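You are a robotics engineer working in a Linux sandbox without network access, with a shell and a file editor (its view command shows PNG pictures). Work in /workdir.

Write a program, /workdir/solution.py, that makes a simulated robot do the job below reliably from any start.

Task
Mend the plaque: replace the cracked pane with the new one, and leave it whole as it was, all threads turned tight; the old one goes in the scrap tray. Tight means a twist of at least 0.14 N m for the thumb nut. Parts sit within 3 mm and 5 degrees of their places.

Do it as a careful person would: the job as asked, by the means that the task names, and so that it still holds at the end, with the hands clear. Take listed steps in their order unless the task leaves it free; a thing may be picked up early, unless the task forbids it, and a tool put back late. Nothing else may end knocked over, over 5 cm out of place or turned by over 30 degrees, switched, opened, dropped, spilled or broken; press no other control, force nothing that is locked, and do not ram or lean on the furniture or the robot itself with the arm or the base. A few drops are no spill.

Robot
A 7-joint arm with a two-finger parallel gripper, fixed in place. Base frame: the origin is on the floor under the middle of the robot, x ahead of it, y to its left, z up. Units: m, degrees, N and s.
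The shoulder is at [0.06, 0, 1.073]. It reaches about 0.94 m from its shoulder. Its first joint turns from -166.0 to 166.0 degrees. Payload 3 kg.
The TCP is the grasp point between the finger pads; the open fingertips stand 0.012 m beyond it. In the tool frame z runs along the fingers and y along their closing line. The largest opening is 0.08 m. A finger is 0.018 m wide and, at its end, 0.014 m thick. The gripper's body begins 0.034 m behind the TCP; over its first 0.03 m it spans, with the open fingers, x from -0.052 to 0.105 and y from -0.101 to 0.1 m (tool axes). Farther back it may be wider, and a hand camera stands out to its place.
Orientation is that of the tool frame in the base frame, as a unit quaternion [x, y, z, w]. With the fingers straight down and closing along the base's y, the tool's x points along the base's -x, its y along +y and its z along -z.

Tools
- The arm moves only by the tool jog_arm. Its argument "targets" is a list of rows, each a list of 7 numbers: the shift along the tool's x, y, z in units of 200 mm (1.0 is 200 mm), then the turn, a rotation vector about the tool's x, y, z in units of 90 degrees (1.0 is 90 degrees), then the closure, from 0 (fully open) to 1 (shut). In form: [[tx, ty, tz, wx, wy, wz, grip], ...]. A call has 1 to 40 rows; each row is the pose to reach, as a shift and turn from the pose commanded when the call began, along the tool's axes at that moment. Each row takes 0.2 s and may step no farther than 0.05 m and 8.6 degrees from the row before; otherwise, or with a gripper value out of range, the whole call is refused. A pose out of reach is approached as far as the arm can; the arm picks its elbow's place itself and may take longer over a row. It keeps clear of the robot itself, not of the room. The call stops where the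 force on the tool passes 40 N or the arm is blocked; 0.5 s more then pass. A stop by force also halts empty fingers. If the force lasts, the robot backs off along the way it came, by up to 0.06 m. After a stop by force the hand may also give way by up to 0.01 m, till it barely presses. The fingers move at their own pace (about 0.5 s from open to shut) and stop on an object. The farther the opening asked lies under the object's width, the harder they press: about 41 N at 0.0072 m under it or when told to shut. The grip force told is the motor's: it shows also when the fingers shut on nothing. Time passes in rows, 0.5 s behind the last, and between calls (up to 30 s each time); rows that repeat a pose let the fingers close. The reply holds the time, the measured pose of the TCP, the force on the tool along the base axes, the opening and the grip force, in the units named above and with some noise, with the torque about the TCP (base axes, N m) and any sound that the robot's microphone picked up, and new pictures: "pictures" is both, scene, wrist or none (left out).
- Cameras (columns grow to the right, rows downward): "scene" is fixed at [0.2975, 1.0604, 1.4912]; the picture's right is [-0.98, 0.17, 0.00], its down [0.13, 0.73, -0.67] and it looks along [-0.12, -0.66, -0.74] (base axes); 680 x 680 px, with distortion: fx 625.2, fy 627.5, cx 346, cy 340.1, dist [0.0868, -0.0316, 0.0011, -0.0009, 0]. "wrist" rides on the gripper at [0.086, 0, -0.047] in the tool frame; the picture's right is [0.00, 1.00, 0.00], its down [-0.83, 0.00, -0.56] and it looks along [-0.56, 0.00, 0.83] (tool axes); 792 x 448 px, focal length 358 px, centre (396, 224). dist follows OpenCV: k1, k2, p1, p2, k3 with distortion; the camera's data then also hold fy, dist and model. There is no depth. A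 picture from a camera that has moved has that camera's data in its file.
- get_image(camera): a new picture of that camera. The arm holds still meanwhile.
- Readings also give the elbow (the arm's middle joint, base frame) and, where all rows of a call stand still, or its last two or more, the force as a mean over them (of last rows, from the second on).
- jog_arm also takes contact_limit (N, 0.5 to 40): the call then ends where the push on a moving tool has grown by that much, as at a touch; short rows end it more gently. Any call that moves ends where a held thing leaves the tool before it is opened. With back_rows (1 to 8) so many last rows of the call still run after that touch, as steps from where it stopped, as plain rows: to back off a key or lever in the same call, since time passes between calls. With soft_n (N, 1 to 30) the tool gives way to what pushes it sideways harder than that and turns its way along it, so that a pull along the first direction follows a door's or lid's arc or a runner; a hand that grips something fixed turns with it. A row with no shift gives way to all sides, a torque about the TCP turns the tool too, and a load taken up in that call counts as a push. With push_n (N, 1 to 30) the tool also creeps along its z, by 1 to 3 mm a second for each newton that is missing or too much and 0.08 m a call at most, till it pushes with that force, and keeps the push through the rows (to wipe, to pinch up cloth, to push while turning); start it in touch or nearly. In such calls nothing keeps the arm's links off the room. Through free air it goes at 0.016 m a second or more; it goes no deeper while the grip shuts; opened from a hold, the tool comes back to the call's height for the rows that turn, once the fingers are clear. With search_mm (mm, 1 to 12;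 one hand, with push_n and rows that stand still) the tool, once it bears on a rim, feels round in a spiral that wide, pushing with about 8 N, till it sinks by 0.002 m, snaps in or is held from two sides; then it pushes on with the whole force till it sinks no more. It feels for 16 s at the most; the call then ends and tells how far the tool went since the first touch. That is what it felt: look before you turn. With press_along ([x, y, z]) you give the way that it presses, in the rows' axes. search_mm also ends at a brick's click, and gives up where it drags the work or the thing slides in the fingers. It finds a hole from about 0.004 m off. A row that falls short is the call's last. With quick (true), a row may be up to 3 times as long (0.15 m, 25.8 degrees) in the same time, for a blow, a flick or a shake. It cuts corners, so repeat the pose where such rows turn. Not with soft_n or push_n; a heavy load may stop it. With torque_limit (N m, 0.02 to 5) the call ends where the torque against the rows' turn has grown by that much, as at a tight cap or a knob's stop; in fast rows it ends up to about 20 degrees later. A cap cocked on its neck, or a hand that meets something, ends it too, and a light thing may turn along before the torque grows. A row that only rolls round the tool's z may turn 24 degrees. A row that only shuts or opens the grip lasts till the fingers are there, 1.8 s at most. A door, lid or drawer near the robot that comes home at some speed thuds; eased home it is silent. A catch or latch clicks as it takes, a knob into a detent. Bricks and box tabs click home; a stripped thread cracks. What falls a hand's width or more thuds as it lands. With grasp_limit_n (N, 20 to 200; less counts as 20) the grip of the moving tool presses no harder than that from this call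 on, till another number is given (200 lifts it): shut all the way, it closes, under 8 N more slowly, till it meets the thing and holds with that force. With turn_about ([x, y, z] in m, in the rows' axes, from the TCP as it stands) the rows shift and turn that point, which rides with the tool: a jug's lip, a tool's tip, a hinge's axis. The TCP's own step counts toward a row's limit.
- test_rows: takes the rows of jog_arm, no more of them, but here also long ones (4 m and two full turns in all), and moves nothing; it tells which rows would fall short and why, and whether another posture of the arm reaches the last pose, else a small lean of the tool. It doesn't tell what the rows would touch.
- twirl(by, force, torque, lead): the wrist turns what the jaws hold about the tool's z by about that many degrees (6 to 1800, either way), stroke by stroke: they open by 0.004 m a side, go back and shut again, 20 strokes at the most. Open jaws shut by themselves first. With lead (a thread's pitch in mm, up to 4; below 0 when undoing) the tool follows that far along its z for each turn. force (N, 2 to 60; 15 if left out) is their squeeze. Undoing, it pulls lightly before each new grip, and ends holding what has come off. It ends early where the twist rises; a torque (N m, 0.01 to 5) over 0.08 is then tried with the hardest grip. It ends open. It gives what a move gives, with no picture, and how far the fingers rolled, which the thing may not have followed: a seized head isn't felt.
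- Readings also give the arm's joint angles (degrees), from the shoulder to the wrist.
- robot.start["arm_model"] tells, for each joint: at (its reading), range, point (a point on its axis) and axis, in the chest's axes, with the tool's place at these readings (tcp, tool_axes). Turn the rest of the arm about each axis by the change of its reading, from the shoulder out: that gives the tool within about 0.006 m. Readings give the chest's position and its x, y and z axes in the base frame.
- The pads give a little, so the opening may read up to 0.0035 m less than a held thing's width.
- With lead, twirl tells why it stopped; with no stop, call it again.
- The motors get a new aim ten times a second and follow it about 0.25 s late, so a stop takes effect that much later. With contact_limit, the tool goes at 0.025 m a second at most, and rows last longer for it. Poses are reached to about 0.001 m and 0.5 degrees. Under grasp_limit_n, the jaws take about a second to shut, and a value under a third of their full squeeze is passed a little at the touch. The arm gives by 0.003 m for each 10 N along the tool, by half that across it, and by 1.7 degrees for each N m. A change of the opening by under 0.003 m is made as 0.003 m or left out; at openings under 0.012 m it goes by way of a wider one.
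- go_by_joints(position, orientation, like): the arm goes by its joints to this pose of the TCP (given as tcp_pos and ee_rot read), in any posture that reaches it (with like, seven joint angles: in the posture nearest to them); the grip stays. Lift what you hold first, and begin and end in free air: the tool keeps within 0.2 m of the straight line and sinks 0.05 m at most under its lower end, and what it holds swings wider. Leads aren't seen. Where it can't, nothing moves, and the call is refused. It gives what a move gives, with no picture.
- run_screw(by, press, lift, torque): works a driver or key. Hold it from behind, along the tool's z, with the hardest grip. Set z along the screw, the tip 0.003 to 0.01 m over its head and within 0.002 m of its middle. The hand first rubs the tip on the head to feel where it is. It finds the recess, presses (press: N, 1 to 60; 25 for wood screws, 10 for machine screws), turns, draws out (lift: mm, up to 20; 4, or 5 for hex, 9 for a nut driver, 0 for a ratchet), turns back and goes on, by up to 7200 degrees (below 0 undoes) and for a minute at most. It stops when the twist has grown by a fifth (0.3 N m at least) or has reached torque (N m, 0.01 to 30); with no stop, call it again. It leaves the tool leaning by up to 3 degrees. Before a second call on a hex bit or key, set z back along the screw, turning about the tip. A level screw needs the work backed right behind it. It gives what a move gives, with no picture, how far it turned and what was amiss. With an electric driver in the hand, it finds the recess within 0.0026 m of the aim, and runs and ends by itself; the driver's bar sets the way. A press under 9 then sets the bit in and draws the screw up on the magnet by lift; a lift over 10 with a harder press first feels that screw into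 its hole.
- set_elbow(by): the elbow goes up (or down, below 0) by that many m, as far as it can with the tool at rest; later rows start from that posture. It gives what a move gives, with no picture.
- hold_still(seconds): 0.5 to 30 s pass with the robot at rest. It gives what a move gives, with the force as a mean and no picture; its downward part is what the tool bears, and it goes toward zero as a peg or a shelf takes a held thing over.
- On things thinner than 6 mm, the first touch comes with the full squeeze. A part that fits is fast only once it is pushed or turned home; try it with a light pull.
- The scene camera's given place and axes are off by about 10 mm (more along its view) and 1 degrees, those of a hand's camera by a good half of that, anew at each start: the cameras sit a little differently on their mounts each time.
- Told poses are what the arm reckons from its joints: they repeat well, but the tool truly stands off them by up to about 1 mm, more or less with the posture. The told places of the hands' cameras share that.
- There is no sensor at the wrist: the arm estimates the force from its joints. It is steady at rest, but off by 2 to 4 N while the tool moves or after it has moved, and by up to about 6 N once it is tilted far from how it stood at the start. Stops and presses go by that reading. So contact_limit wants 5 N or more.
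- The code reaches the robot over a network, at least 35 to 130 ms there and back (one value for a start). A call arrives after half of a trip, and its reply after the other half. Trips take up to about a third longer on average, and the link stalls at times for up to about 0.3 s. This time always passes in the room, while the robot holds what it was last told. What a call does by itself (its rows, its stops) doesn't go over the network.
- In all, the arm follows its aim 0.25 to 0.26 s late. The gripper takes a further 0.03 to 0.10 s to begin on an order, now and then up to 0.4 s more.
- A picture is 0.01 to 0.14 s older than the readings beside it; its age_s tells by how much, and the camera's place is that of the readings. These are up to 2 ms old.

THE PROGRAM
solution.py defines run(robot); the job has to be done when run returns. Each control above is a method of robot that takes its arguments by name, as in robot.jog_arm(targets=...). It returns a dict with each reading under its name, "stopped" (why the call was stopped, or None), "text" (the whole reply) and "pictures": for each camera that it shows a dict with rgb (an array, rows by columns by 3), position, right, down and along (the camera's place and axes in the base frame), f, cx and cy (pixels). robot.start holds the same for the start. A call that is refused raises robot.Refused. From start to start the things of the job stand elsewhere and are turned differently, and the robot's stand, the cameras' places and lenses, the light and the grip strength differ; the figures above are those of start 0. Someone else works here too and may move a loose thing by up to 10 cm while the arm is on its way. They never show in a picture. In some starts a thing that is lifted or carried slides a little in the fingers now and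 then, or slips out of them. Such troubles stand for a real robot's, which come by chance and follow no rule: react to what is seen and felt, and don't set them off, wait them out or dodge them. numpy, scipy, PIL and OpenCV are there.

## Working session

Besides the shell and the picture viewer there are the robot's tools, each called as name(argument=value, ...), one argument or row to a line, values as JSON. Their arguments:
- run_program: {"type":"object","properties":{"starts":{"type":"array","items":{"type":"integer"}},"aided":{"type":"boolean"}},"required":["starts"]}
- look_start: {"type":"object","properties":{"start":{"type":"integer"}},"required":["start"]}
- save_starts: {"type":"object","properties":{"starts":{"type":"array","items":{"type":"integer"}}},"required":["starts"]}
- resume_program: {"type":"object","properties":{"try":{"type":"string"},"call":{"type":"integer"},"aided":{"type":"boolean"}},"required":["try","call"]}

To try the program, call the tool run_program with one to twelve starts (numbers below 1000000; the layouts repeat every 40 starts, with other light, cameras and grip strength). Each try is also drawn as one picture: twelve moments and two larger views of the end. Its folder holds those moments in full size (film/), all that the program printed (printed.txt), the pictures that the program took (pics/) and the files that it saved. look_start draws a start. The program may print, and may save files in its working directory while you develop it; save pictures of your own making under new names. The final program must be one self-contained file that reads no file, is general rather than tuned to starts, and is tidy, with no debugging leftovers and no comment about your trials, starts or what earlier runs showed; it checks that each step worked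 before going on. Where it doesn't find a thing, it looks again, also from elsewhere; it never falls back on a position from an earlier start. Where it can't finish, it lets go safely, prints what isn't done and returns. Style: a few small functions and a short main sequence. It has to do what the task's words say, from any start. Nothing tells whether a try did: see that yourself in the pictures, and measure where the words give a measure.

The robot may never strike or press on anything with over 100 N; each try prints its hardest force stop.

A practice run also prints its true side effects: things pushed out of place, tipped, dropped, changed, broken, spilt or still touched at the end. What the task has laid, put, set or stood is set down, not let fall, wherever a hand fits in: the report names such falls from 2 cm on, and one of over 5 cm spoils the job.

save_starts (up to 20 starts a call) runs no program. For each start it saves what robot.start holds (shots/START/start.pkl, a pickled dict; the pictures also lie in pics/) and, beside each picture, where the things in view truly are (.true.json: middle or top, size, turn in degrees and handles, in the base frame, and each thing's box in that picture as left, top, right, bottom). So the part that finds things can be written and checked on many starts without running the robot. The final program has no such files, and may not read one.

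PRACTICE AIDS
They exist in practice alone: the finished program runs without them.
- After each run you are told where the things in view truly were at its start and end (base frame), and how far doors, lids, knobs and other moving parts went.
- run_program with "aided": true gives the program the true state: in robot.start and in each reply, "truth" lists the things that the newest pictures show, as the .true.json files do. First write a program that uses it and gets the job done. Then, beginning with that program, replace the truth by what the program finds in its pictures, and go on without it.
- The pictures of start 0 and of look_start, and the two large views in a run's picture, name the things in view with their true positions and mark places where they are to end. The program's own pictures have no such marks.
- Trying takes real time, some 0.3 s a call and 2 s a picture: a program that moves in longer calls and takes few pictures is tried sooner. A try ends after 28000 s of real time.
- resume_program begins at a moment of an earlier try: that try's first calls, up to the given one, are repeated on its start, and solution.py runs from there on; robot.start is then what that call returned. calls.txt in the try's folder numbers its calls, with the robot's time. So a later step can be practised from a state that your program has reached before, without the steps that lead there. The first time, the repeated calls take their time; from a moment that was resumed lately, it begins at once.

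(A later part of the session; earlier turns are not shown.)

View /workdir/pics/m.jpg

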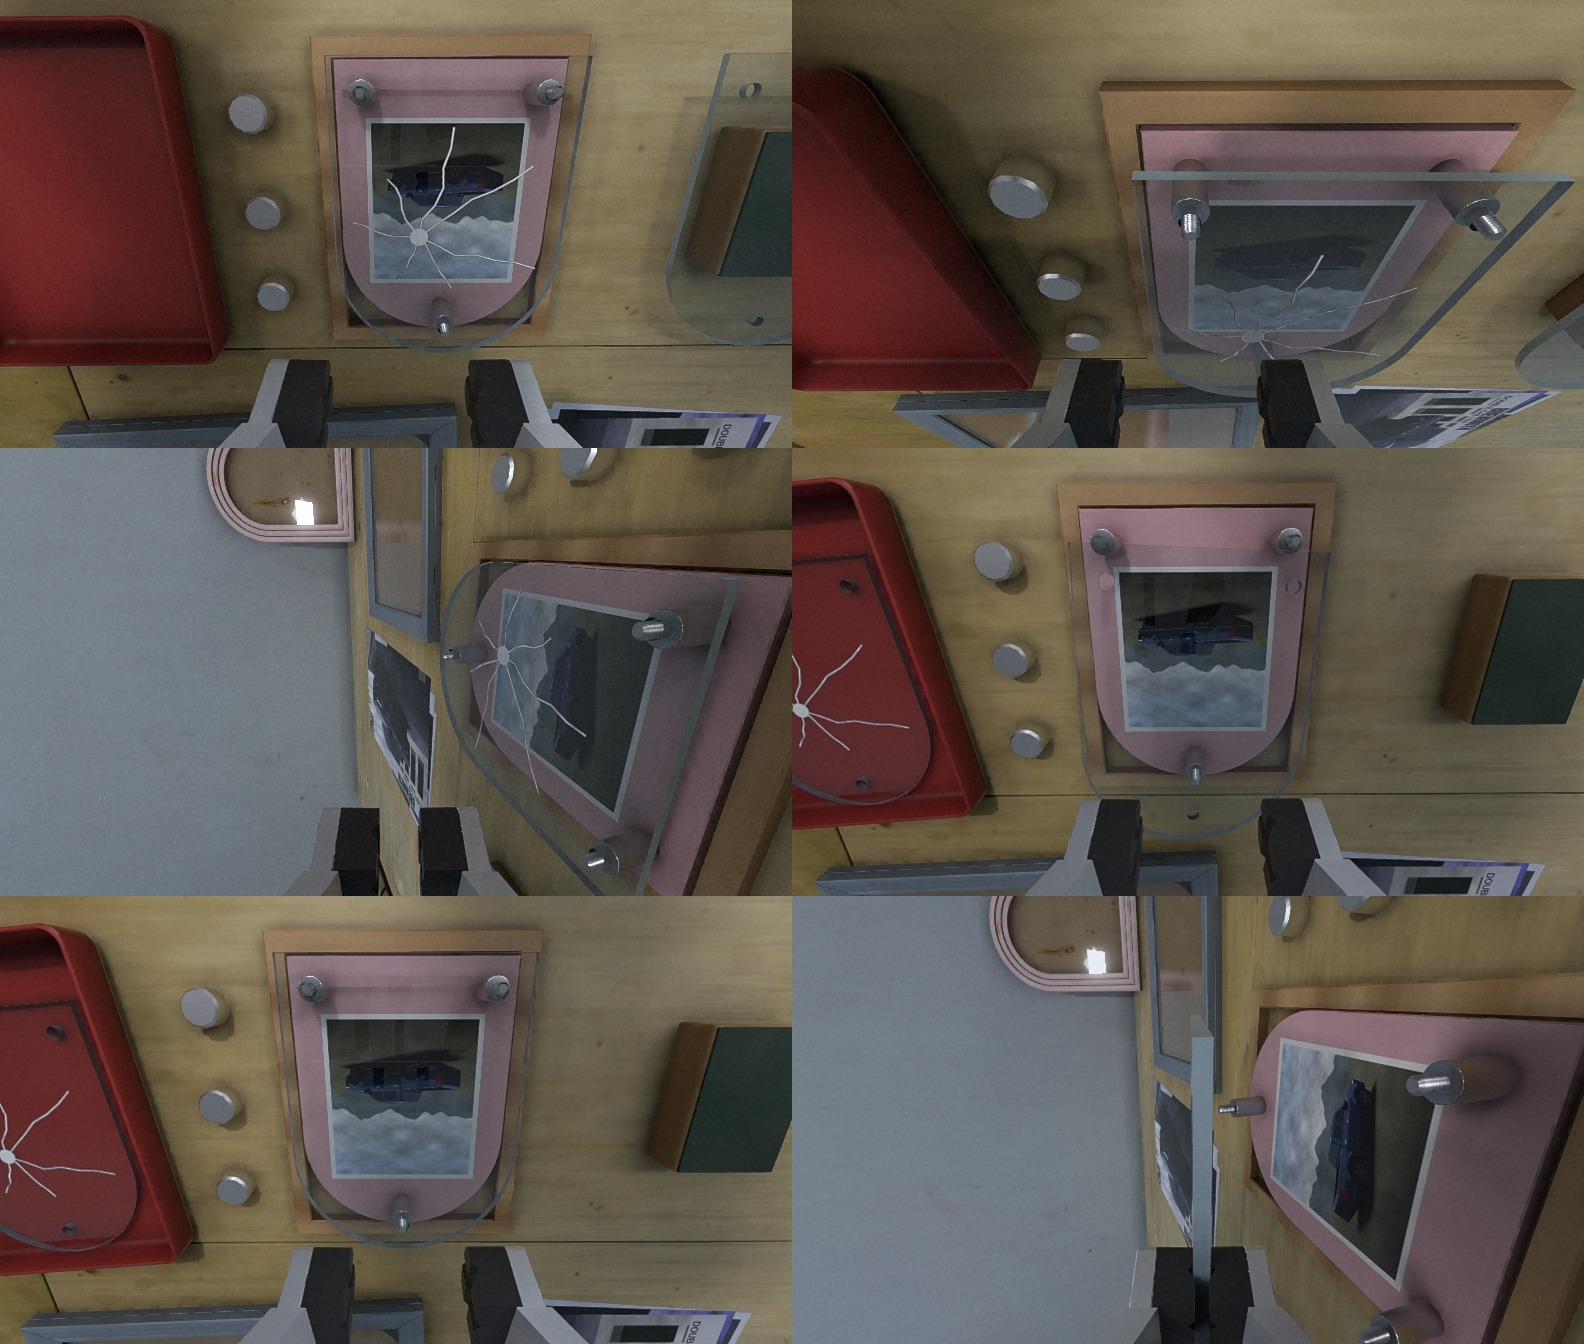

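```bash
cd /workdir && grep -h -o "stopped[^|]*" runs/*/log.txt | sort | uniq -c | sort -rn | head -20; echo; cat runs/014_start5/log.txt | cut -c1-330 | head -70; cat runs/013_start5/log.txt | cut -c1-260
```

```text
     15 stopped: it has come off its thread and is still held
     10 stopped in row 7: the force on the tool changed by as much as was asked; the commanded pose now lies on the row's line, as far along as the tool got
      4 stopped: the twist at the wrist rose to the torque asked for
      3 stopped: the jaws are shut, and hold nothing
      3 stopped in row 7: the force on the tool changed by as much as was asked; the commanded pose now lies on the row's line, as far along as the tool got 
      2 stopped in row 5: the force on the tool changed by as much as was asked; the commanded pose now lies on the row's line, as far along as the tool got
      1 stopped: the force on the tool passed its limit at 49 N (the readings are from after the stop); the commanded pose is now the measured one
      1 stopped: the force on the tool passed its limit at 40 N (the readings are from after the stop); the commanded pose is now the measured one
      1 stopped': None, 'text': 'would fall short: row 1 (row 1: the arm is stretched; short by 0.01 m and 0.0 degrees; no clear posture reaches the last pose from here; it does with the tool turned by [10.0, -28.0, 0.0] degrees about the base axes)', 'would fall short': 'row 1 (row 1: the arm is stretched; short by 0.01 m and 0.0 degrees; no clear posture reaches the last pose from here; it does with the tool turned by [10.0, -28.0, 0.0] degrees about the base axes)', 'truth': [{'name': 'new pane', 'centre': [0.297, 0.778, 0.752], 'size': [0.13, 0.175, 0.004], 'yaw': -45.0, 'tilt': 0, 'foot_top_z': [0.75, 0.754]}, {'name':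 'thumb nut', 'centre': [0.355, 0.621, 0.765], 'size': [0.022, 0.022, 0.015], 'yaw': -45.0, 'tilt': 0, 'foot_top_z': [0.758, 0.773]}, {'name': 'thumb nut', 'centre': [0.423, 0.553, 0.765], 'size': [0.022, 0.022, 0.015], 'yaw': -45.0, 'tilt': 0, 'foot_top_z': [0.758, 0.773]}, {'name': 'thumb nut', 'centre': [0.487, 0.685, 0.765], 'size': [0.022, 0.022, 0.015], 'yaw': -45.0, 'tilt': 0, 'foot_top_z': [0.758, 0.773]}, {'name': 'cracked pane', 'centre': [0.438, 0.636, 0.756], 'size': [0.13, 0.175, 0.004], 'yaw': -45.0, 'tilt': 0, 'foot_top_z': [0.754, 0.758]}, {'name': 'scrap', 'top': [0.608, 0.467, 0.724], 'size': [0.164, 0.209], 'yaw': -45.0}, {'name': 'arched plaque', 'centre': [0.438, 0.636, 0.742], 'size': [0.13, 0.175, 0.045], 'yaw': -45.0, 'tilt': 0, 'foot_top_z': [0.72, 0.764]}, {'name': 'scrap tray', 'centre': [0.608, 0.467, 0.733], 'size': [0.17, 0.215, 0.026], 'yaw': -45.0, 'tilt': 0, 'foot_top_z': [0.72, 0.746]}, {'name': 'large picture frame', 'centre': [0.746, 0.746, 0.727], 'size': [0.325, 0.236, 0.015], 'yaw': 138.0, 'tilt': 0, 'foot_top_z': [0.72, 0.735]}, {'name': 'grey frame glass', 'centre': [0.746, 0.746, 0.727], 'size': [0.297, 0.209, 0.002], 'yaw': 138.0, 'tilt': 0, 'foot_top_z': [0.726, 0.728]}, {'name': 'spotted backing board', 'centre': [0.746, 0.746, 0.724], 'size': [0.297, 0.208, 0.002], 'yaw': 138.0, 'tilt': 0, 'foot_top_z': [0.723, 0.726]}, {'name': 'silver pickup picture', 'centre': [0.524, 0.982, 0.72], 'corners': [[0.559, 1.139, 0.72], [0.364, 0.975, 0.72], [0.489, 0.826, 0.72], [0.684, 0.989, 0.72]], 'top_z': 0.72, 'own_corners': [[0.364, 0.975, 0.72], [0.489, 0.826, 0.72], [0.684, 0.989, 0.72], [0.559, 1.139, 0.72]], 'lies_open': 1.0}, {'name': 'purple brochure page', 'centre': [0.547, 0.988, 0.72], 'corners': [[0.586, 1.16, 0.72], [0.372, 0.964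, 0.721], [0.507, 0.816, 0.72], [0.721, 1.012, 0.72]], 'top_z': 0.721, 'own_corners': [[0.507, 0.816, 0.72], [0.721, 1.012, 0.72], [0.586, 1.16, 0.72], [0.372, 0.964, 0.721]], 'lies_open': 1.0}, {'name': 'black pickup picture', 'centre': [0.558, 0.992, 0.721], 'corners': [[0.737, 1.023, 0.72], [0.589, 1.171, 0.72], [0.379, 0.961, 0.721], [0.527, 0.813, 0.72]], 'top_z': 0.721, 'own_corners': [[0.527, 0.813, 0.72], [0.737, 1.023, 0.72], [0.589, 1.171, 0.72], [0.379, 0.961, 0.721]], 'lies_open': 1.0}], 'pictures': {}}
      1 stopped': None, 'text': 'would fall short: row 1 (row 1: the arm is stretched; short by 0.007 m and 0.0 degrees; no clear posture reaches the last pose from here; it does with the tool turned by [10.0, -28.0, 0.0] degrees about the base axes)', 'would fall short': 'row 1 (row 1: the arm is stretched; short by 0.007 m and 0.0 degrees; no clear posture reaches the last pose from here; it does with the tool turned by [10.0, -28.0, 0.0] degrees about the base axes)', 'truth': [{'name': 'new pane', 'centre': [0.297, 0.778, 0.752], 'size': [0.13, 0.175, 0.004], 'yaw': -45.0, 'tilt': 0, 'foot_top_z': [0.75, 0.754]}, {'name': 'thumb nut', 'centre': [0.355, 0.621, 0.765], 'size': [0.022, 0.022, 0.015], 'yaw': -45.0, 'tilt': 0, 'foot_top_z': [0.758, 0.773]}, {'name': 'thumb nut', 'centre': [0.423, 0.553, 0.765], 'size': [0.022, 0.022, 0.015], 'yaw': -45.0, 'tilt': 0, 'foot_top_z': [0.758, 0.773]}, {'name': 'thumb nut', 'centre': [0.487, 0.685, 0.765], 'size': [0.022, 0.022, 0.015], 'yaw': -45.0, 'tilt': 0, 'foot_top_z': [0.758, 0.773]}, {'name': 'cracked pane', 'centre': [0.438, 0.636, 0.756], 'size': [0.13, 0.175, 0.004], 'yaw': -45.0, 'tilt': 0, 'foot_top_z': [0.754, 0.758]}, {'name': 'scrap', 'top': [0.608, 0.467, 0.724], 'size': [0.164, 0.209], 'yaw': -45.0},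 {'name': 'arched plaque', 'centre': [0.438, 0.636, 0.742], 'size': [0.13, 0.175, 0.045], 'yaw': -45.0, 'tilt': 0, 'foot_top_z': [0.72, 0.764]}, {'name': 'scrap tray', 'centre': [0.608, 0.467, 0.733], 'size': [0.17, 0.215, 0.026], 'yaw': -45.0, 'tilt': 0, 'foot_top_z': [0.72, 0.746]}, {'name': 'large picture frame', 'centre': [0.746, 0.746, 0.727], 'size': [0.325, 0.236, 0.015], 'yaw': 138.0, 'tilt': 0, 'foot_top_z': [0.72, 0.735]}, {'name': 'grey frame glass', 'centre': [0.746, 0.746, 0.727], 'size': [0.297, 0.209, 0.002], 'yaw': 138.0, 'tilt': 0, 'foot_top_z': [0.726, 0.728]}, {'name': 'spotted backing board', 'centre': [0.746, 0.746, 0.724], 'size': [0.297, 0.208, 0.002], 'yaw': 138.0, 'tilt': 0, 'foot_top_z': [0.723, 0.726]}, {'name': 'silver pickup picture', 'centre': [0.524, 0.982, 0.72], 'corners': [[0.559, 1.139, 0.72], [0.364, 0.975, 0.72], [0.489, 0.826, 0.72], [0.684, 0.989, 0.72]], 'top_z': 0.72, 'own_corners': [[0.364, 0.975, 0.72], [0.489, 0.826, 0.72], [0.684, 0.989, 0.72], [0.559, 1.139, 0.72]], 'lies_open': 1.0}, {'name': 'purple brochure page', 'centre': [0.547, 0.988, 0.72], 'corners': [[0.586, 1.16, 0.72], [0.372, 0.964, 0.721], [0.507, 0.816, 0.72], [0.721, 1.012, 0.72]], 'top_z': 0.721, 'own_corners': [[0.507, 0.816, 0.72], [0.721, 1.012, 0.72], [0.586, 1.16, 0.72], [0.372, 0.964, 0.721]], 'lies_open': 1.0}, {'name': 'black pickup picture', 'centre': [0.558, 0.992, 0.721], 'corners': [[0.737, 1.023, 0.72], [0.589, 1.171, 0.72], [0.379, 0.961, 0.721], [0.527, 0.813, 0.72]], 'top_z': 0.721, 'own_corners': [[0.527, 0.813, 0.72], [0.737, 1.023, 0.72], [0.589, 1.171, 0.72], [0.379, 0.961, 0.721]], 'lies_open': 1.0}], 'pictures': {}}
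      1 stopped': None, 'text': 'every row is in reach', 'every row is in reach': '', 'truth': [{'name': 'new pane', 'centre': [0.66, 0.24, 0.752], 'size': [0.13, 0.175, 0.004], 'yaw': -90.0, 'tilt': 0, 'foot_top_z': [0.75, 0.754]}, {'name': 'thumb nut', 'centre': [0.59, 0.088, 0.765], 'size': [0.022, 0.022, 0.015], 'yaw': -90.0, 'tilt': 0, 'foot_top_z': [0.758, 0.773]}, {'name': 'thumb nut', 'centre': [0.59, -0.008, 0.765], 'size': [0.022, 0.022, 0.015], 'yaw': -90.0, 'tilt': 0, 'foot_top_z': [0.758, 0.773]}, {'name': 'thumb nut', 'centre': [0.729, 0.04, 0.765], 'size': [0.022, 0.022, 0.015], 'yaw': -90.0, 'tilt': 0, 'foot_top_z': [0.758, 0.773]}, {'name': 'cracked pane', 'centre': [0.66, 0.04, 0.756], 'size': [0.13, 0.175, 0.004], 'yaw': -90.0, 'tilt': 0, 'foot_top_z': [0.754, 0.758]}, {'name': 'scrap', 'top': [0.669, -0.212, 0.724], 'size': [0.164, 0.209], 'yaw': -85.0}, {'name': 'arched plaque', 'centre': [0.66, 0.04, 0.742], 'size': [0.13, 0.175, 0.045], 'yaw': -90.0, 'tilt': 0, 'foot_top_z': [0.72, 0.764]}, {'name': 'scrap tray', 'centre': [0.669, -0.212, 0.733], 'size': [0.17, 0.215, 0.026], 'yaw': -85.0, 'tilt': 0, 'foot_top_z': [0.72, 0.746]}, {'name': 'large picture frame', 'centre': [0.955, -0.1, 0.727], 'size': [0.325, 0.236, 0.015], 'yaw': 93.0, 'tilt': 0, 'foot_top_z': [0.72, 0.735]}, {'name': 'grey frame glass', 'centre': [0.955, -0.1, 0.727], 'size': [0.297, 0.209, 0.002], 'yaw': 93.0, 'tilt': 0, 'foot_top_z': [0.726, 0.728]}, {'name': 'spotted backing board', 'centre': [0.955, -0.1, 0.724], 'size': [0.297, 0.208, 0.002], 'yaw': 93.0, 'tilt': 0, 'foot_top_z': [0.723, 0.726]}, {'name': 'silver pickup picture', 'centre': [0.965, 0.224, 0.72], 'corners': [[1.101, 0.31, 0.72], [0.846, 0.332, 0.72], [0.829, 0.138, 0.72], [1.084, 0.116, 0.72]], 'top_z': 0.72, 'own_corners':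 [[0.846, 0.332, 0.72], [0.829, 0.138, 0.72], [1.084, 0.116, 0.72], [1.101, 0.31, 0.72]], 'lies_open': 1.0}, {'name': 'purple brochure page', 'centre': [0.985, 0.212, 0.72], 'corners': [[1.134, 0.306, 0.72], [0.845, 0.318, 0.721], [0.836, 0.118, 0.72], [1.125, 0.106, 0.72]], 'top_z': 0.721, 'own_corners': [[0.836, 0.118, 0.72], [1.125, 0.106, 0.72], [1.134, 0.306, 0.72], [0.845, 0.318, 0.721]], 'lies_open': 1.0}, {'name': 'black pickup picture', 'centre': [0.996, 0.207, 0.721], 'corners': [[1.144, 0.102, 0.72], [1.144, 0.312, 0.72], [0.847, 0.312, 0.721], [0.848, 0.102, 0.72]], 'top_z': 0.721, 'own_corners': [[0.848, 0.102, 0.72], [1.144, 0.102, 0.72], [1.144, 0.312, 0.72], [0.847, 0.312, 0.721]], 'lies_open': 1.0}], 'pictures': {}}
      1 stopped': None, 'text': 'every row is in reach', 'every row is in reach': '', 'truth': [{'name': 'new pane', 'centre': [0.66, 0.24, 0.752], 'size': [0.13, 0.175, 0.004], 'yaw': -90.0, 'tilt': 0, 'foot_top_z': [0.75, 0.754]}, {'name': 'thumb nut', 'centre': [0.589, 0.088, 0.765], 'size': [0.022, 0.022, 0.015], 'yaw': -90.0, 'tilt': 0, 'foot_top_z': [0.758, 0.773]}, {'name': 'thumb nut', 'centre': [0.589, -0.008, 0.765], 'size': [0.022, 0.022, 0.015], 'yaw': -90.0, 'tilt': 0, 'foot_top_z': [0.758, 0.773]}, {'name': 'thumb nut', 'centre': [0.755, -0.095, 0.727], 'size': [0.022, 0.022, 0.015], 'yaw': -110.0, 'tilt': 0, 'foot_top_z': [0.72, 0.735]}, {'name': 'cracked pane', 'centre': [0.659, 0.04, 0.756], 'size': [0.13, 0.175, 0.004], 'yaw': -90.0, 'tilt': 0, 'foot_top_z': [0.754, 0.758]}, {'name': 'scrap', 'top': [0.669, -0.212, 0.724], 'size': [0.164, 0.209], 'yaw': -85.0}, {'name': 'arched plaque', 'centre': [0.659, 0.04, 0.742], 'size': [0.13, 0.175, 0.045], 'yaw': -90.0, 'tilt': 0, 'foot_top_z': [0.72, 0.764]}, {'name': 'scrap tray',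 'centre': [0.669, -0.212, 0.733], 'size': [0.17, 0.215, 0.026], 'yaw': -85.0, 'tilt': 0, 'foot_top_z': [0.72, 0.746]}, {'name': 'silver pickup picture', 'centre': [0.965, 0.224, 0.72], 'corners': [[1.101, 0.31, 0.72], [0.846, 0.332, 0.72], [0.829, 0.138, 0.72], [1.084, 0.116, 0.72]], 'top_z': 0.72, 'own_corners': [[0.846, 0.332, 0.72], [0.829, 0.138, 0.72], [1.084, 0.116, 0.72], [1.101, 0.31, 0.72]], 'lies_open': 1.0}, {'name': 'large picture frame', 'centre': [0.955, -0.1, 0.727], 'size': [0.325, 0.236, 0.015], 'yaw': 93.0, 'tilt': 0, 'foot_top_z': [0.72, 0.735]}, {'name': 'grey frame glass', 'centre': [0.955, -0.1, 0.727], 'size': [0.297, 0.209, 0.002], 'yaw': 93.0, 'tilt': 0, 'foot_top_z': [0.726, 0.728]}, {'name': 'purple brochure page', 'centre': [0.985, 0.212, 0.72], 'corners': [[1.134, 0.306, 0.72], [0.845, 0.318, 0.721], [0.836, 0.118, 0.72], [1.125, 0.106, 0.72]], 'top_z': 0.721, 'own_corners': [[0.836, 0.118, 0.72], [1.125, 0.106, 0.72], [1.134, 0.306, 0.72], [0.845, 0.318, 0.721]], 'lies_open': 1.0}, {'name': 'spotted backing board', 'centre': [0.955, -0.1, 0.724], 'size': [0.297, 0.208, 0.002], 'yaw': 93.0, 'tilt': 0, 'foot_top_z': [0.723, 0.726]}, {'name': 'black pickup picture', 'centre': [0.996, 0.207, 0.721], 'corners': [[1.144, 0.102, 0.72], [1.144, 0.312, 0.72], [0.847, 0.312, 0.721], [0.848, 0.102, 0.72]], 'top_z': 0.721, 'own_corners': [[0.848, 0.102, 0.72], [1.144, 0.102, 0.72], [1.144, 0.312, 0.72], [0.847, 0.312, 0.721]], 'lies_open': 1.0}], 'pictures': {}}
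      1 stopped': None, 'text': 'every row is in reach', 'every row is in reach': '', 'truth': [{'name': 'new pane', 'centre': [0.66, 0.24, 0.752], 'size': [0.13, 0.175, 0.004], 'yaw': -90.0, 'tilt': 0, 'foot_top_z': [0.75, 0.754]}, {'name': 'thumb nut', 'centre': [0.589, 0.088, 0.765], 'size': [0.022, 0.022, 0.015], 'yaw': -90.0, 'tilt': 0, 'foot_top_z': [0.758, 0.773]}, {'name': 'thumb nut', 'centre': [0.58, -0.091, 0.727], 'size': [0.022, 0.022, 0.015], 'yaw': 32.0, 'tilt': 180, 'foot_top_z': [0.72, 0.735]}, {'name': 'thumb nut', 'centre': [0.755, -0.095, 0.727], 'size': [0.022, 0.022, 0.015], 'yaw': -110.0, 'tilt': 0, 'foot_top_z': [0.72, 0.735]}, {'name': 'cracked pane', 'centre': [0.659, 0.04, 0.756], 'size': [0.13, 0.175, 0.004], 'yaw': -90.0, 'tilt': 0, 'foot_top_z': [0.754, 0.758]}, {'name': 'scrap', 'top': [0.669, -0.212, 0.724], 'size': [0.164, 0.209], 'yaw': -85.0}, {'name': 'arched plaque', 'centre': [0.659, 0.04, 0.742], 'size': [0.13, 0.175, 0.045], 'yaw': -90.0, 'tilt': 0, 'foot_top_z': [0.72, 0.764]}, {'name': 'scrap tray', 'centre': [0.669, -0.212, 0.733], 'size': [0.17, 0.215, 0.026], 'yaw': -85.0, 'tilt': 0, 'foot_top_z': [0.72, 0.746]}, {'name': 'silver pickup picture', 'centre': [0.965, 0.224, 0.72], 'corners': [[1.101, 0.31, 0.72], [0.846, 0.332, 0.72], [0.829, 0.138, 0.72], [1.084, 0.116, 0.72]], 'top_z': 0.72, 'own_corners': [[0.846, 0.332, 0.72], [0.829, 0.138, 0.72], [1.084, 0.116, 0.72], [1.101, 0.31, 0.72]], 'lies_open': 1.0}, {'name': 'large picture frame', 'centre': [0.955, -0.1, 0.727], 'size': [0.325, 0.236, 0.015], 'yaw': 93.0, 'tilt': 0, 'foot_top_z': [0.72, 0.735]}, {'name': 'grey frame glass', 'centre': [0.955, -0.1, 0.727], 'size': [0.297, 0.209, 0.002], 'yaw': 93.0, 'tilt': 0, 'foot_top_z': [0.726, 0.728]}, {'name': 'spotted backing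 board', 'centre': [0.955, -0.1, 0.724], 'size': [0.297, 0.208, 0.002], 'yaw': 93.0, 'tilt': 0, 'foot_top_z': [0.723, 0.726]}, {'name': 'purple brochure page', 'centre': [0.985, 0.212, 0.72], 'corners': [[1.134, 0.306, 0.72], [0.845, 0.318, 0.721], [0.836, 0.118, 0.72], [1.125, 0.106, 0.72]], 'top_z': 0.721, 'own_corners': [[0.836, 0.118, 0.72], [1.125, 0.106, 0.72], [1.134, 0.306, 0.72], [0.845, 0.318, 0.721]], 'lies_open': 1.0}, {'name': 'black pickup picture', 'centre': [0.996, 0.207, 0.721], 'corners': [[1.144, 0.102, 0.72], [1.144, 0.312, 0.72], [0.847, 0.312, 0.721], [0.848, 0.102, 0.72]], 'top_z': 0.721, 'own_corners': [[0.848, 0.102, 0.72], [1.144, 0.102, 0.72], [1.144, 0.312, 0.72], [0.847, 0.312, 0.721]], 'lies_open': 1.0}], 'pictures': {}}
      1 stopped': None, 'text': 'every row is in reach', 'every row is in reach': '', 'truth': [{'name': 'new pane', 'centre': [0.297, 0.778, 0.752], 'size': [0.13, 0.175, 0.004], 'yaw': -45.0, 'tilt': 0, 'foot_top_z': [0.75, 0.754]}, {'name': 'thumb nut', 'centre': [0.356, 0.622, 0.765], 'size': [0.022, 0.022, 0.015], 'yaw': -45.0, 'tilt': 0, 'foot_top_z': [0.758, 0.773]}, {'name': 'thumb nut', 'centre': [0.423, 0.553, 0.765], 'size': [0.022, 0.022, 0.015], 'yaw': -45.0, 'tilt': 0, 'foot_top_z': [0.758, 0.773]}, {'name': 'thumb nut', 'centre': [0.488, 0.685, 0.765], 'size': [0.022, 0.022, 0.015], 'yaw': -45.0, 'tilt': 0, 'foot_top_z': [0.758, 0.773]}, {'name': 'cracked pane', 'centre': [0.439, 0.637, 0.756], 'size': [0.13, 0.175, 0.004], 'yaw': -45.0, 'tilt': 0, 'foot_top_z': [0.754, 0.758]}, {'name': 'scrap', 'top': [0.608, 0.467, 0.724], 'size': [0.164, 0.209], 'yaw': -45.0}, {'name': 'arched plaque', 'centre': [0.439, 0.637, 0.742], 'size': [0.13, 0.175, 0.045], 'yaw': -45.0, 'tilt': 0, 'foot_top_z': [0.72, 0.764]}, {'name':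 'scrap tray', 'centre': [0.608, 0.467, 0.733], 'size': [0.17, 0.215, 0.026], 'yaw': -45.0, 'tilt': 0, 'foot_top_z': [0.72, 0.746]}, {'name': 'large picture frame', 'centre': [0.746, 0.746, 0.727], 'size': [0.325, 0.236, 0.015], 'yaw': 138.0, 'tilt': 0, 'foot_top_z': [0.72, 0.735]}, {'name': 'grey frame glass', 'centre': [0.746, 0.746, 0.727], 'size': [0.297, 0.209, 0.002], 'yaw': 138.0, 'tilt': 0, 'foot_top_z': [0.726, 0.728]}, {'name': 'spotted backing board', 'centre': [0.746, 0.746, 0.724], 'size': [0.297, 0.208, 0.002], 'yaw': 138.0, 'tilt': 0, 'foot_top_z': [0.723, 0.726]}], 'pictures': {}}
< truncated lines 15-33 >
...0213 29.9 q [17, 30, -15, 129, 20, 23, 56] 
## start [ 0.049 -0.071  0.771] -139.0 0 pl [ 0.001 -0.001] tcp [ 0.0464 -0.0711  0.7771] 0.0213 [-3.1 -4.6  3.2] 0.11 None 
117  t 328.2 [ 0.0464 -0.0712  0.7771] z [-0.001 -0.004 -1.   ] F [ 0.8 -2.5  0.2] T [0.08, -0.25, -0.02] gap 0.0284 0.0 q [17, 30, -15, 129, 20, 23, 57] mean force: [-2.35, -0.62, 0.15]
118  t 331.6 [ 0.0503 -0.0689  0.7765] z [ 0.008  0.003 -1.   ] F [-0.8 -2.   0. ] T [-0.04, -0.16, 0.03] gap 0.0284 0.0 q [-34, 34, 30, 127, -38, 27, -144] 
## back [ 0.049 -0.071  0.771] -138.0 0 pl [ 0.001 -0.001] tcp [ 0.0503 -0.0689  0.7765] 0.0284 [-0.8 -2.   0. ] 0.03 None 
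119 stroke210.0 t 337.2 [ 0.05   -0.0693  0.7763] z [-0.001  0.004 -1.   ] F [-1.4  0.2 -0.1] T [-0.12, 0.04, 0.07] gap 0.0275 0.0 q [-41, 37, 36, 127, -45, 30, -170] 
120 stroke240.0 t 343.1 [ 0.0502 -0.0693  0.7749] z [ 0.003  0.005 -1.   ] F [-1.  -2.2 -0.2] T [0.04, -0.07, 0.03] gap 0.0278 1.4 q [-40, 37, 35, 127, -45, 29, -170] 
121 stroke240.0 t 348.9 [ 0.05   -0.0691  0.7744] z [ 0.004  0.001 -1.   ] F [-4.3  0.   0.8] T [-0.14, 0.06, 0.06] gap 0.0278 0.6 q [-40, 36, 35, 126, -44, 30, -170] 
122 stroke30.0 t 351.2 [ 0.0496 -0.0687  0.7743] z [ 0.003  0.005 -1.   ] F [-1.6 -1.2  0.8] T [-0.13, -0.1, -0.05] gap 0.0278 0.5 q [-40, 36, 35, 127, -44, 29, -170] 
## 720 [ 0.049 -0.07   0.769] -115.0 0 pl [ 0.001 -0.   ] tcp [ 0.0496 -0.0687  0.7743] 0.0278 [-1.6 -1.2  0.8] -0.05 None 
123 stroke240.0 t 357.2 [ 0.0501 -0.0693  0.7733] z [ 0.007  0.005 -1.   ] F [ 0.1 -1.5  0.3] T [0.09, -0.04, -0.02] gap 0.0284 0.1 q [-41, 37, 35, 126, -46, 30, -169] 
124 stroke240.0 t 363.2 [ 0.0502 -0.0685  0.7726] z [ 0.007  0.005 -1.   ] F [-0.6 -2.8  1.3] T [0.04, -0.13, -0.04] gap 0.0286 0.5 q [-41, 37, 36, 126, -46, 30, -169] 
125 stroke240.0 t 369.1 [ 0.0503 -0.0684  0.7722] z [-0.     0.002 -1.   ] F [-0.8 -2.6 -0.2] T [0.0, -0.31, 0.09] gap 0.0284 0.4 q [-41, 37, 36, 126, -46, 30, -170] 
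126 stroke240.0 t 375.0 [ 0.0497 -0.069   0.7714] z [ 0.004  0.001 -1.   ] F [-0.3  0.  -0.3] T [0.09, -0.06, 0.07] gap 0.0278 0.6 q [-41, 38, 36, 126, -46, 30, -169] 
## 1920 [ 0.049 -0.07   0.766] 30.0 0 pl [ 0.001 -0.   ] tcp [ 0.0497 -0.069   0.7714] 0.0278 [-0.3  0.  -0.3] 0.07 None 
127 twirl t 393.2 [ 0.0469 -0.0707  0.7706] z [ 0.004  0.003 -1.   ] F [-0.8 -1.5  0.5] T [-0.2, -0.15, 0.02] gap 0.0348 0.0 q [11, 30, -10, 129, 14, 21, 42] mean force: [-1.46, 0.87, 0.46]|fingers rolled: 291.0|strokes: 3|stopped: the twist at the wrist rose to the torque asked for
## twirl [ 0.048 -0.071  0.765] 132.0 0 pl [ 0. -0.] tcp [ 0.0469 -0.0707  0.7706] 0.0348 [-0.8 -1.5  0.5] 0.02 the twist at the wrist rose to the torque asked for 291.0
## : [[1.0, 0.0, 0.0], [0.0, 1.0, 0.0], [0.0, 0.0, 1.0]]
fingers rolled: 291.0
strokes: 3
stopped: the twist at the wrist rose to the torque asked for
128  t 394.1 [ 0.0468 -0.0716  0.8104] z [ 0.004  0.003 -1.   ] F [-0.3 -0.4 -1.3] T [-0.06, 0.02, 0.02] gap 0.0348 0.0 q [13, 24, -12, 131, 11, 26, 44] 
129  t 398.3 [ 0.1176 -0.0002  0.7847] z [ 0.003 -0.003 -1.   ] F [-0.6 -2.8 -0.4] T [-0.07, -0.19, 0.02] gap 0.0348 0.0 q [-22, 37, 15, 113, -17, 32, -86] 
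130  t 400.1 [ 0.1177 -0.0001  0.7342] z [ 0.004 -0.001 -1.   ] F [-0.7 -1.2  0.5] T [-0.15, -0.02, 0.01] gap 0.0348 0.1 q [-21, 44, 12, 111, -19, 28, -84] 
131  t 401.0 [ 0.1177 -0.0002  0.7342] z [ 0.001 -0.001 -1.   ] F [-0.6 -1.2  0.5] T [-0.14, -0.03, 0.0] gap 0.0213 30.1 q [-21, 44, 12, 111, -19, 28, -84] mean force: [-1.28, 0.6, 0.51]
## grip [ 0.118 -0.     0.728] 3.0 0 pl [ 0. -0.] tcp [ 0.1177 -0.0002  0.7342] 0.0213 [-0.6 -1.2  0.5] 0.0 None 
132  t 402.4 [ 0.1182 -0.0008  0.7893] z [ 0.003 -0.003 -1.   ] F [-0.6 -0.8 -0.2] T [-0.08, -0.06, -0.02] gap 0.0213 30.1 q [-23, 36, 15, 114, -17, 32, -86] 
upright 0.5370949357422764 0.0 [   9.2615   29.063    -0.0081  128.3934   -0.0039   22.5461 -170.    ] 3.6800323415019056e-05
133  t 405.3 [-0.0468 -0.0698  0.7871] z [ 0.     0.002 -1.   ] F [ 1.  -1.1 -1.7] T [0.12, -0.14, 0.1] gap 0.0213 30.3 q [-27, 34, 33, 126, -38, 29, -144] 
## over [-0.045 -0.071  0.78 ] 92.0 0 pl [ 0. -0.] tcp [-0.0468 -0.0698  0.7871] 0.0213 [ 1.  -1.1 -1.7] 0.1 None 
134  t 407.2 [-0.0468 -0.0693  0.7789] z [ 0.     0.002 -1.   ] F [-0.5 -2.3  1.4] T [-0.02, -0.16, 0.0] gap 0.0213 30.5 q [-26, 35, 32, 126, -39, 29, -143] stopped in row 7: the force on the tool changed by as much as was asked; the commanded pose now lies on the row's line, as far along as the tool got
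## touch [-0.045 -0.07   0.772] 92.0 0 pl [ 0. -0.] tcp [-0.0468 -0.0693  0.7789] 0.0213 [-0.5 -2.3  1.4] 0.0 stopped in row 7: the force on the tool changed by as much as was asked; the commanded pose now lies on the row's line, as far along as the tool got 
135  t 410.9 [-0.0495 -0.0712  0.777 ] z [-0.004 -0.002 -1.   ] F [-4.7 -6.7  6.7] T [0.02, -0.1, -0.01] gap 0.0213 30.1 q [24, 30, -12, 128, 16, 23, 58] 
## start [-0.047 -0.07   0.771] -148.0 0 pl [ 0.001 -0.   ] tcp [-0.0495 -0.0712  0.777 ] 0.0213 [-4.7 -6.7  6.7] -0.01 None 
136  t 412.6 [-0.0495 -0.0712  0.7771] z [-0.004 -0.002 -1.   ] F [ 0.7 -1.5  0.6] T [0.05, -0.12, -0.02] gap 0.0284 0.1 q [24, 30, -12, 128, 16, 23, 58] mean force: [-1.53, -0.63, 0.62]
137  t 415.8 [-0.0455 -0.068   0.7758] z [ 0.006  0.002 -1.   ] F [-3.1 -1.2  1.6] T [0.04, -0.2, -0.02] gap 0.0286 1.6 q [-26, 36, 32, 125, -41, 29, -142] 
## back [-0.047 -0.071  0.771] -34.0 0 pl [ 0.001 -0.001] tcp [-0.0455 -0.068   0.7758] 0.0286 [-3.1 -1.2  1.6] -0.02 None 
138 stroke210.0 t 421.4 [-0.0458 -0.0682  0.7749] z [ 0.001  0.002 -1.   ] F [-4.7 -2.6  0.1] T [-0.01, -0.18, 0.01] gap 0.0292 2.5 q [-32, 39, 38, 125, -47, 32, -169] 
139 stroke240.0 t 427.3 [-0.0458 -0.0684  0.7744] z [ 0.     0.006 -1.   ] F [-5.7 -1.1 -0.3] T [0.07, 0.04, 0.0] gap 0.0292 2.9 q [-32, 38, 37, 125, -47, 31, -169] 
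140 stroke240.0 t 433.3 [-0.0462 -0.0688  0.774 ] z [ 0.001  0.002 -1.   ] F [-4.8 -0.7 -1.7] T [0.08, 0.0, -0.05] gap 0.0281 2.6 q [-32, 39, 38, 125, -47, 32, -168] 
141 stroke30.0 t 435.6 [-0.0458 -0.0685  0.774 ] z [ 0.005  0.003 -1.   ] F [-6.3 -1.2 -1.9] T [-0.13, -0.12, -0.01] gap 0.0281 2.7 q [-32, 39, 38, 125, -48, 32, -168] 
## 720 [-0.047 -0.07   0.771] 88.0 0 pl [ 0.001 -0.   ] tcp [-0.0458 -0.0685  0.774 ] 0.0281 [-6.3 -1.2 -1.9] -0.01 None 
142 stroke240.0 t 441.6 [-0.0462 -0.0688  0.7732] z [ 0.002  0.007 -1.   ] F [-5.7 -3.9 -0.2] T [-0.08, -0.27, -0.06] gap 0.0281 2.8 q [-33, 39, 38, 125, -48, 32, -168] 
143 stroke240.0 t 447.6 [-0.0459 -0.0689  0.7722] z [ 0.     0.006 -1.   ] F [-5.5 -2.8  0.2] T [0.12, -0.14, -0.04] gap 0.0281 3.0 q [-32, 39, 38, 125, -48, 31, -168] 
144 stroke240.0 t 453.8 [-0.0463 -0.0684  0.7713] z [ 0.001  0.002 -1.   ] F [-6.3 -3.2  0.5] T [0.14, -0.1, 0.07] gap 0.0281 3.3 q [-33, 40, 38, 124, -48, 32, -168] 
145 stroke240.0 t 459.7 [-0.0458 -0.0684  0.7709] z [-0.001  0.004 -1.   ] F [-6.3 -1.4  0.5] T [-0.02, 0.11, -0.03] gap 0.0281 2.5 q [-33, 40, 38, 124, -49, 32, -168] 
## 1920 [-0.047 -0.07   0.769] 90.0 0 pl [ 0.001 -0.   ] tcp [-0.0458 -0.0684  0.7709] 0.0281 [-6.3 -1.4  0.5] -0.03 None 
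146 twirl t 511.7 [-0.0486 -0.071   0.7702] z [ 0.003 -0.003 -1.   ] F [-0.1 -1.8 -0.8] T [-0.02, -0.24, 0.04] gap 0.0348 0.1 q [3, 30, 6, 128, -8, 22, -13] mean force: [-1.77, 0.15, -0.75]|fingers rolled: 900.0|strokes: 6
## twirl [-0.047 -0.071  0.767] -89.0 0 pl [ 0.001 -0.001] tcp [-0.0486 -0.071   0.7702] 0.0348 [-0.1 -1.8 -0.8] 0.04 None 900.0
## : [[1.0, 0.0, 0.0], [0.0, 1.0, 0.0], [0.0, 0.0, 1.0]]
fingers rolled: 900.0
strokes: 6
147 twirl t 582.2 [-0.0487 -0.071   0.7704] z [ 0.004 -0.011 -1.   ] F [-0.  -0.8 -0.3] T [-0.06, -0.03, 0.07] gap 0.0799 0.1 q [4, 30, 4, 128, -6, 23, -9] mean force: [-0.74, 0.02, -0.12]|fingers rolled: 524.0|strokes: 7|stopped: the twist at the wrist rose to the torque asked for
## twirl [-0.048 -0.07   0.765] 115.0 0 pl [ 0.001 -0.   ] tcp [-0.0487 -0.071   0.7704] 0.0799 [-0.  -0.8 -0.3] 0.07 the twist at the wrist rose to the torque asked for 524.0
## : [[1.0, 0.0, 0.0], [0.0, 1.0, 0.0], [0.0, 0.0, 1.0]]
fingers rolled: 524.0
strokes: 7
stopped: the twist at the wrist rose to the torque asked for
148  t 583.1 [-0.0492 -0.0717  0.8105] z [ 0.004 -0.011 -1.   ] F [-1.2 -1.8 -0.7] T [-0.15, -0.07, -0.06] gap 0.0362 0.0 q [4, 25, 5, 129, -5, 27, -9] 
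0 start t 282.5 [-0.2018 -0.1093  0.7591] z [ 0.258  0.803 -0.537] F [-1.  -4.5 -0.3] T [0.02, -0.21, 0.12] gap 0.0257 0.0 q [32, 35, 4, 128, -116, 50, 61] 
87  t 283.2 [-0.2007 -0.1118  0.7548] z [ 0.259  0.853 -0.454] F [-0.9 -1.9 -1. ] T [0.04, -0.22, 0.05] gap 0.0257 0.1 q [34, 37, 4, 129, -119, 57, 67] 
## at [-0.201 -0.027  0.752] -90.0 0.0 edge-tcp -0.0027 0.0257 0.1 [-0.9 -1.9 -1. ] None
88  t 284.6 [-0.2009 -0.1119  0.7567] z [ 0.26   0.862 -0.436] F [-0.  -2.8  3. ] T [0.14, -0.84, -0.04] gap 0.0095 44.3 q [34, 37, 4, 129, -119, 58, 68] mean force: [-2.6, 0.09, 2.01]
## shut [-0.201 -0.026  0.753] -90.0 0.7 edge-tcp -0.0017 0.0095 44.3 [-0.  -2.8  3. ] None
89  t 285.6 [-0.2015 -0.1118  0.7643] z [ 0.263  0.875 -0.405] F [ 0.1 -2.1  3. ] T [0.21, -0.7, -0.04] gap 0.0081 44.0 q [35, 36, 4, 130, -119, 60, 69] 
## 3 26 [-0.201 -0.026  0.756] -90.0 4.3 edge-tcp -0.0011 0.0081 44.0 [ 0.1 -2.1  3. ] None
90  t 286.7 [-0.2009 -0.1113  0.7751] z [ 0.261  0.897 -0.357] F [-0.3  0.1  1.4] T [0.05, -0.65, 0.17] gap 0.0062 44.0 q [36, 36, 3, 131, -120, 63, 70] 
## 7 23 [-0.201 -0.025  0.761] -90.0 8.2 edge-tcp 0.0001 0.0062 44.0 [-0.3  0.1  1.4] None
91  t 287.9 [-0.2007 -0.1095  0.7862] z [ 0.262  0.916 -0.305] F [-0.  -1.   0.5] T [0.12, -0.8, 0.17] gap 0.0043 43.6 q [37, 35, 3, 132, -120, 66, 72] 
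## 12 19 [-0.201 -0.024  0.767] -90.0 12.9 edge-tcp 0.001 0.0043 43.6 [-0.  -1.   0.5] None
92  t 289.0 [-0.2011 -0.1089  0.7952] z [ 0.263  0.925 -0.273] F [-0.5 -1.4 -2.4] T [0.07, -0.12, -0.01] gap 0.0035 44.9 q [37, 34, 3, 132, -120, 68, 73] 
## 16 16 [-0.201 -0.024  0.771] -90.0 15.9 edge-tcp -0.0003 0.0035 44.9 [-0.5 -1.4 -2.4] None
93  t 290.4 [-0.2003 -0.1084  0.8305] z [ 0.263  0.926 -0.271] F [ 0.3 -2.4 -4.6] T [0.0, -0.17, 0.04] gap 0.0035 43.7 q [37, 28, 3, 135, -119, 67, 70] 
## up [-0.2   -0.024  0.807] -90.0 16.3 edge-tcp -0.0002 0.0035 43.7 [ 0.3 -2.4 -4.6] None
94  t 292.9 [ 0.0002 -0.0795  0.8299] z [ 0.257  0.918 -0.302] F [-3.4 -2.6 -2.8] T [-0.02, -0.1, -0.14] gap 0.0035 43.7 q [23, 23, -10, 144, -149, 60, 82] 
      j thumb nut [ 0.118 -0.     0.727] 3.0 0 [0.72, 0.735]
      j thumb nut [ 0.117 -0.06   0.727] 20.0 0 [0.72, 0.735]
      j thumb nut [0.117 0.061 0.727] 20.0 0 [0.72, 0.735]
## over [0.    0.004 0.804] -90.0 18.3 edge-tcp 0.0001 0.0035 43.7 [-3.4 -2.6 -2.8] None
96  t 294.9 [ 0.     -0.0802  0.8124] z [ 0.258  0.922 -0.288] F [-1.9 -1.6 -1. ] T [0.18, 0.09, -0.11] gap 0.0035 44.3 q [25, 27, -11, 144, -148, 62, 84] 
## touch [0.    0.004 0.787] -90.0 17.3 edge-tcp 0.0005 0.0035 44.3 [-1.9 -1.6 -1. ] None
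97  t 295.9 [-0.0007 -0.0805  0.8087] z [ 0.256  0.901 -0.351] F [-0.7 -0.8  2. ] T [-0.06, -0.62, -0.13] gap 0.0038 44.1 q [24, 26, -11, 142, -148, 57, 82] 
## 15 22 [-0.001  0.003  0.781] -90.0 19.0 edge-tcp 0.0014 0.0038 44.1 [-0.7 -0.8  2. ] None
98  t 297.1 [-0.001  -0.0817  0.8045] z [ 0.257  0.861 -0.44 ] F [-0.2 -1.6  3.7] T [0.16, -0.63, 0.2] gap 0.0051 44.3 q [23, 25, -11, 141, -148, 49, 78] 
## 13 28 [-0.001  0.002  0.778] -90.0 16.9 edge-tcp 0.0 0.0051 44.3 [-0.2 -1.6  3.7] None
99  t 298.0 [-0.0009 -0.0829  0.7974] z [ 0.257  0.826 -0.501] F [-0.3 -1.4  3.5] T [0.1, -0.57, 0.05] gap 0.0067 44.2 q [22, 26, -11, 139, -147, 44, 76] 
## 10 32 [-0.001  0.002  0.774] -90.0 14.2 edge-tcp -0.0002 0.0067 44.2 [-0.3 -1.4  3.5] None
100  t 299.0 [-0.001  -0.0847  0.789 ] z [ 0.253  0.801 -0.543] F [-0.8 -3.4  4.8] T [0.19, -0.42, 0.16] gap 0.0078 44.0 q [22, 26, -11, 138, -147, 41, 75] 
## 7 35 [-0.001  0.001  0.77 ] -90.0 11.2 edge-tcp -0.0018 0.0078 44.0 [-0.8 -3.4  4.8] None
101  t 299.9 [-0.0016 -0.0852  0.7821] z [ 0.26   0.779 -0.57 ] F [-0.7 -8.   3.7] T [0.13, -0.72, 0.2] gap 0.0086 44.5 q [21, 28, -11, 137, -146, 39, 73] 
## 4 37 [-0.001  0.001  0.766] -90.0 9.5 edge-tcp -0.0022 0.0086 44.5 [-0.7 -8.   3.7] None
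102  t 300.9 [-0.0013 -0.0855  0.774 ] z [ 0.253  0.76  -0.598] F [ 0.1 -7.7  5.2] T [0.09, -0.48, 0.15] gap 0.0097 44.0 q [21, 29, -11, 135, -146, 37, 73] 
## 1 39 [-0.001  0.002  0.762] -90.0 6.9 edge-tcp -0.0023 0.0097 44.0 [ 0.1 -7.7  5.2] None
      k thumb nut [ 0.118 -0.     0.727] 3.0 0 [0.72, 0.735]
      k thumb nut [ 0.117 -0.06   0.727] 20.0 0 [0.72, 0.735]
      k thumb nut [0.117 0.061 0.727] 20.0 0 [0.72, 0.735]
104  t 302.8 [-0.0018 -0.0864  0.7739] z [ 0.252  0.771 -0.584] F [-0.5 -4.4 -1.7] T [0.0, -0.18, 0.12] gap 0.03 0.6 q [21, 29, -11, 136, -146, 38, 74] mean force: [-3.52, -0.05, -0.55]
## open [0.    0.002 0.756] -90.0 0.3 edge-tcp -0.0029 0.03 0.6 [-0.5 -4.4 -1.7] None
105  t 305.3 [-0.0065 -0.102   0.7886] z [ 0.261  0.748 -0.61 ] F [-1.1 -1.1 -1.9] T [0.0, -0.18, 0.04] gap 0.0297 0.1 q [22, 25, -11, 139, -143, 36, 70] 
## back [-0.001  0.001  0.756] -90.0 0.0 edge-tcp 0.0148 0.0297 0.1 [-1.1 -1.1 -1.9] None
106  t 306.4 [-0.0063 -0.1019  0.8886] z [ 0.26   0.747 -0.612] F [-0.6 -2.4 -2.9] T [0.03, -0.29, 0.07] gap 0.0297 0.0 q [22, 8, -15, 144, -134, 28, 54] 
upright 0.5511461693598169 0.0 [  4.1557  18.3425  -0.008  127.1833  -0.0056  34.4767  20.    ] 3.4453420125282362e-06
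107 joints t 310.3 [ 0.0007 -0.0501  0.8698] z [ 0.     0.002 -1.   ] F [ 1.5 -1.2  0.6] T [0.14, -0.07, 0.07] gap 0.0297 0.1 q [3, 18, 1, 127, -1, 34, 20] 
108 p t 311.6 [-0.0009  0.0042  0.8812] z [-0.001 -0.25  -0.968] F [ 0.5 -1.8  1.5] T [0.0, -0.28, 0.14] gap 0.0297 0.2 q [0, 31, 4, 102, -1, 62, 4] 
      p thumb nut [ 0.118 -0.     0.727] 3.0 0 [0.72, 0.735]
      p thumb nut [ 0.117 -0.06   0.727] 20.0 0 [0.72, 0.735]
      p thumb nut [0.117 0.061 0.727] 20.0 0 [0.72, 0.735]
```

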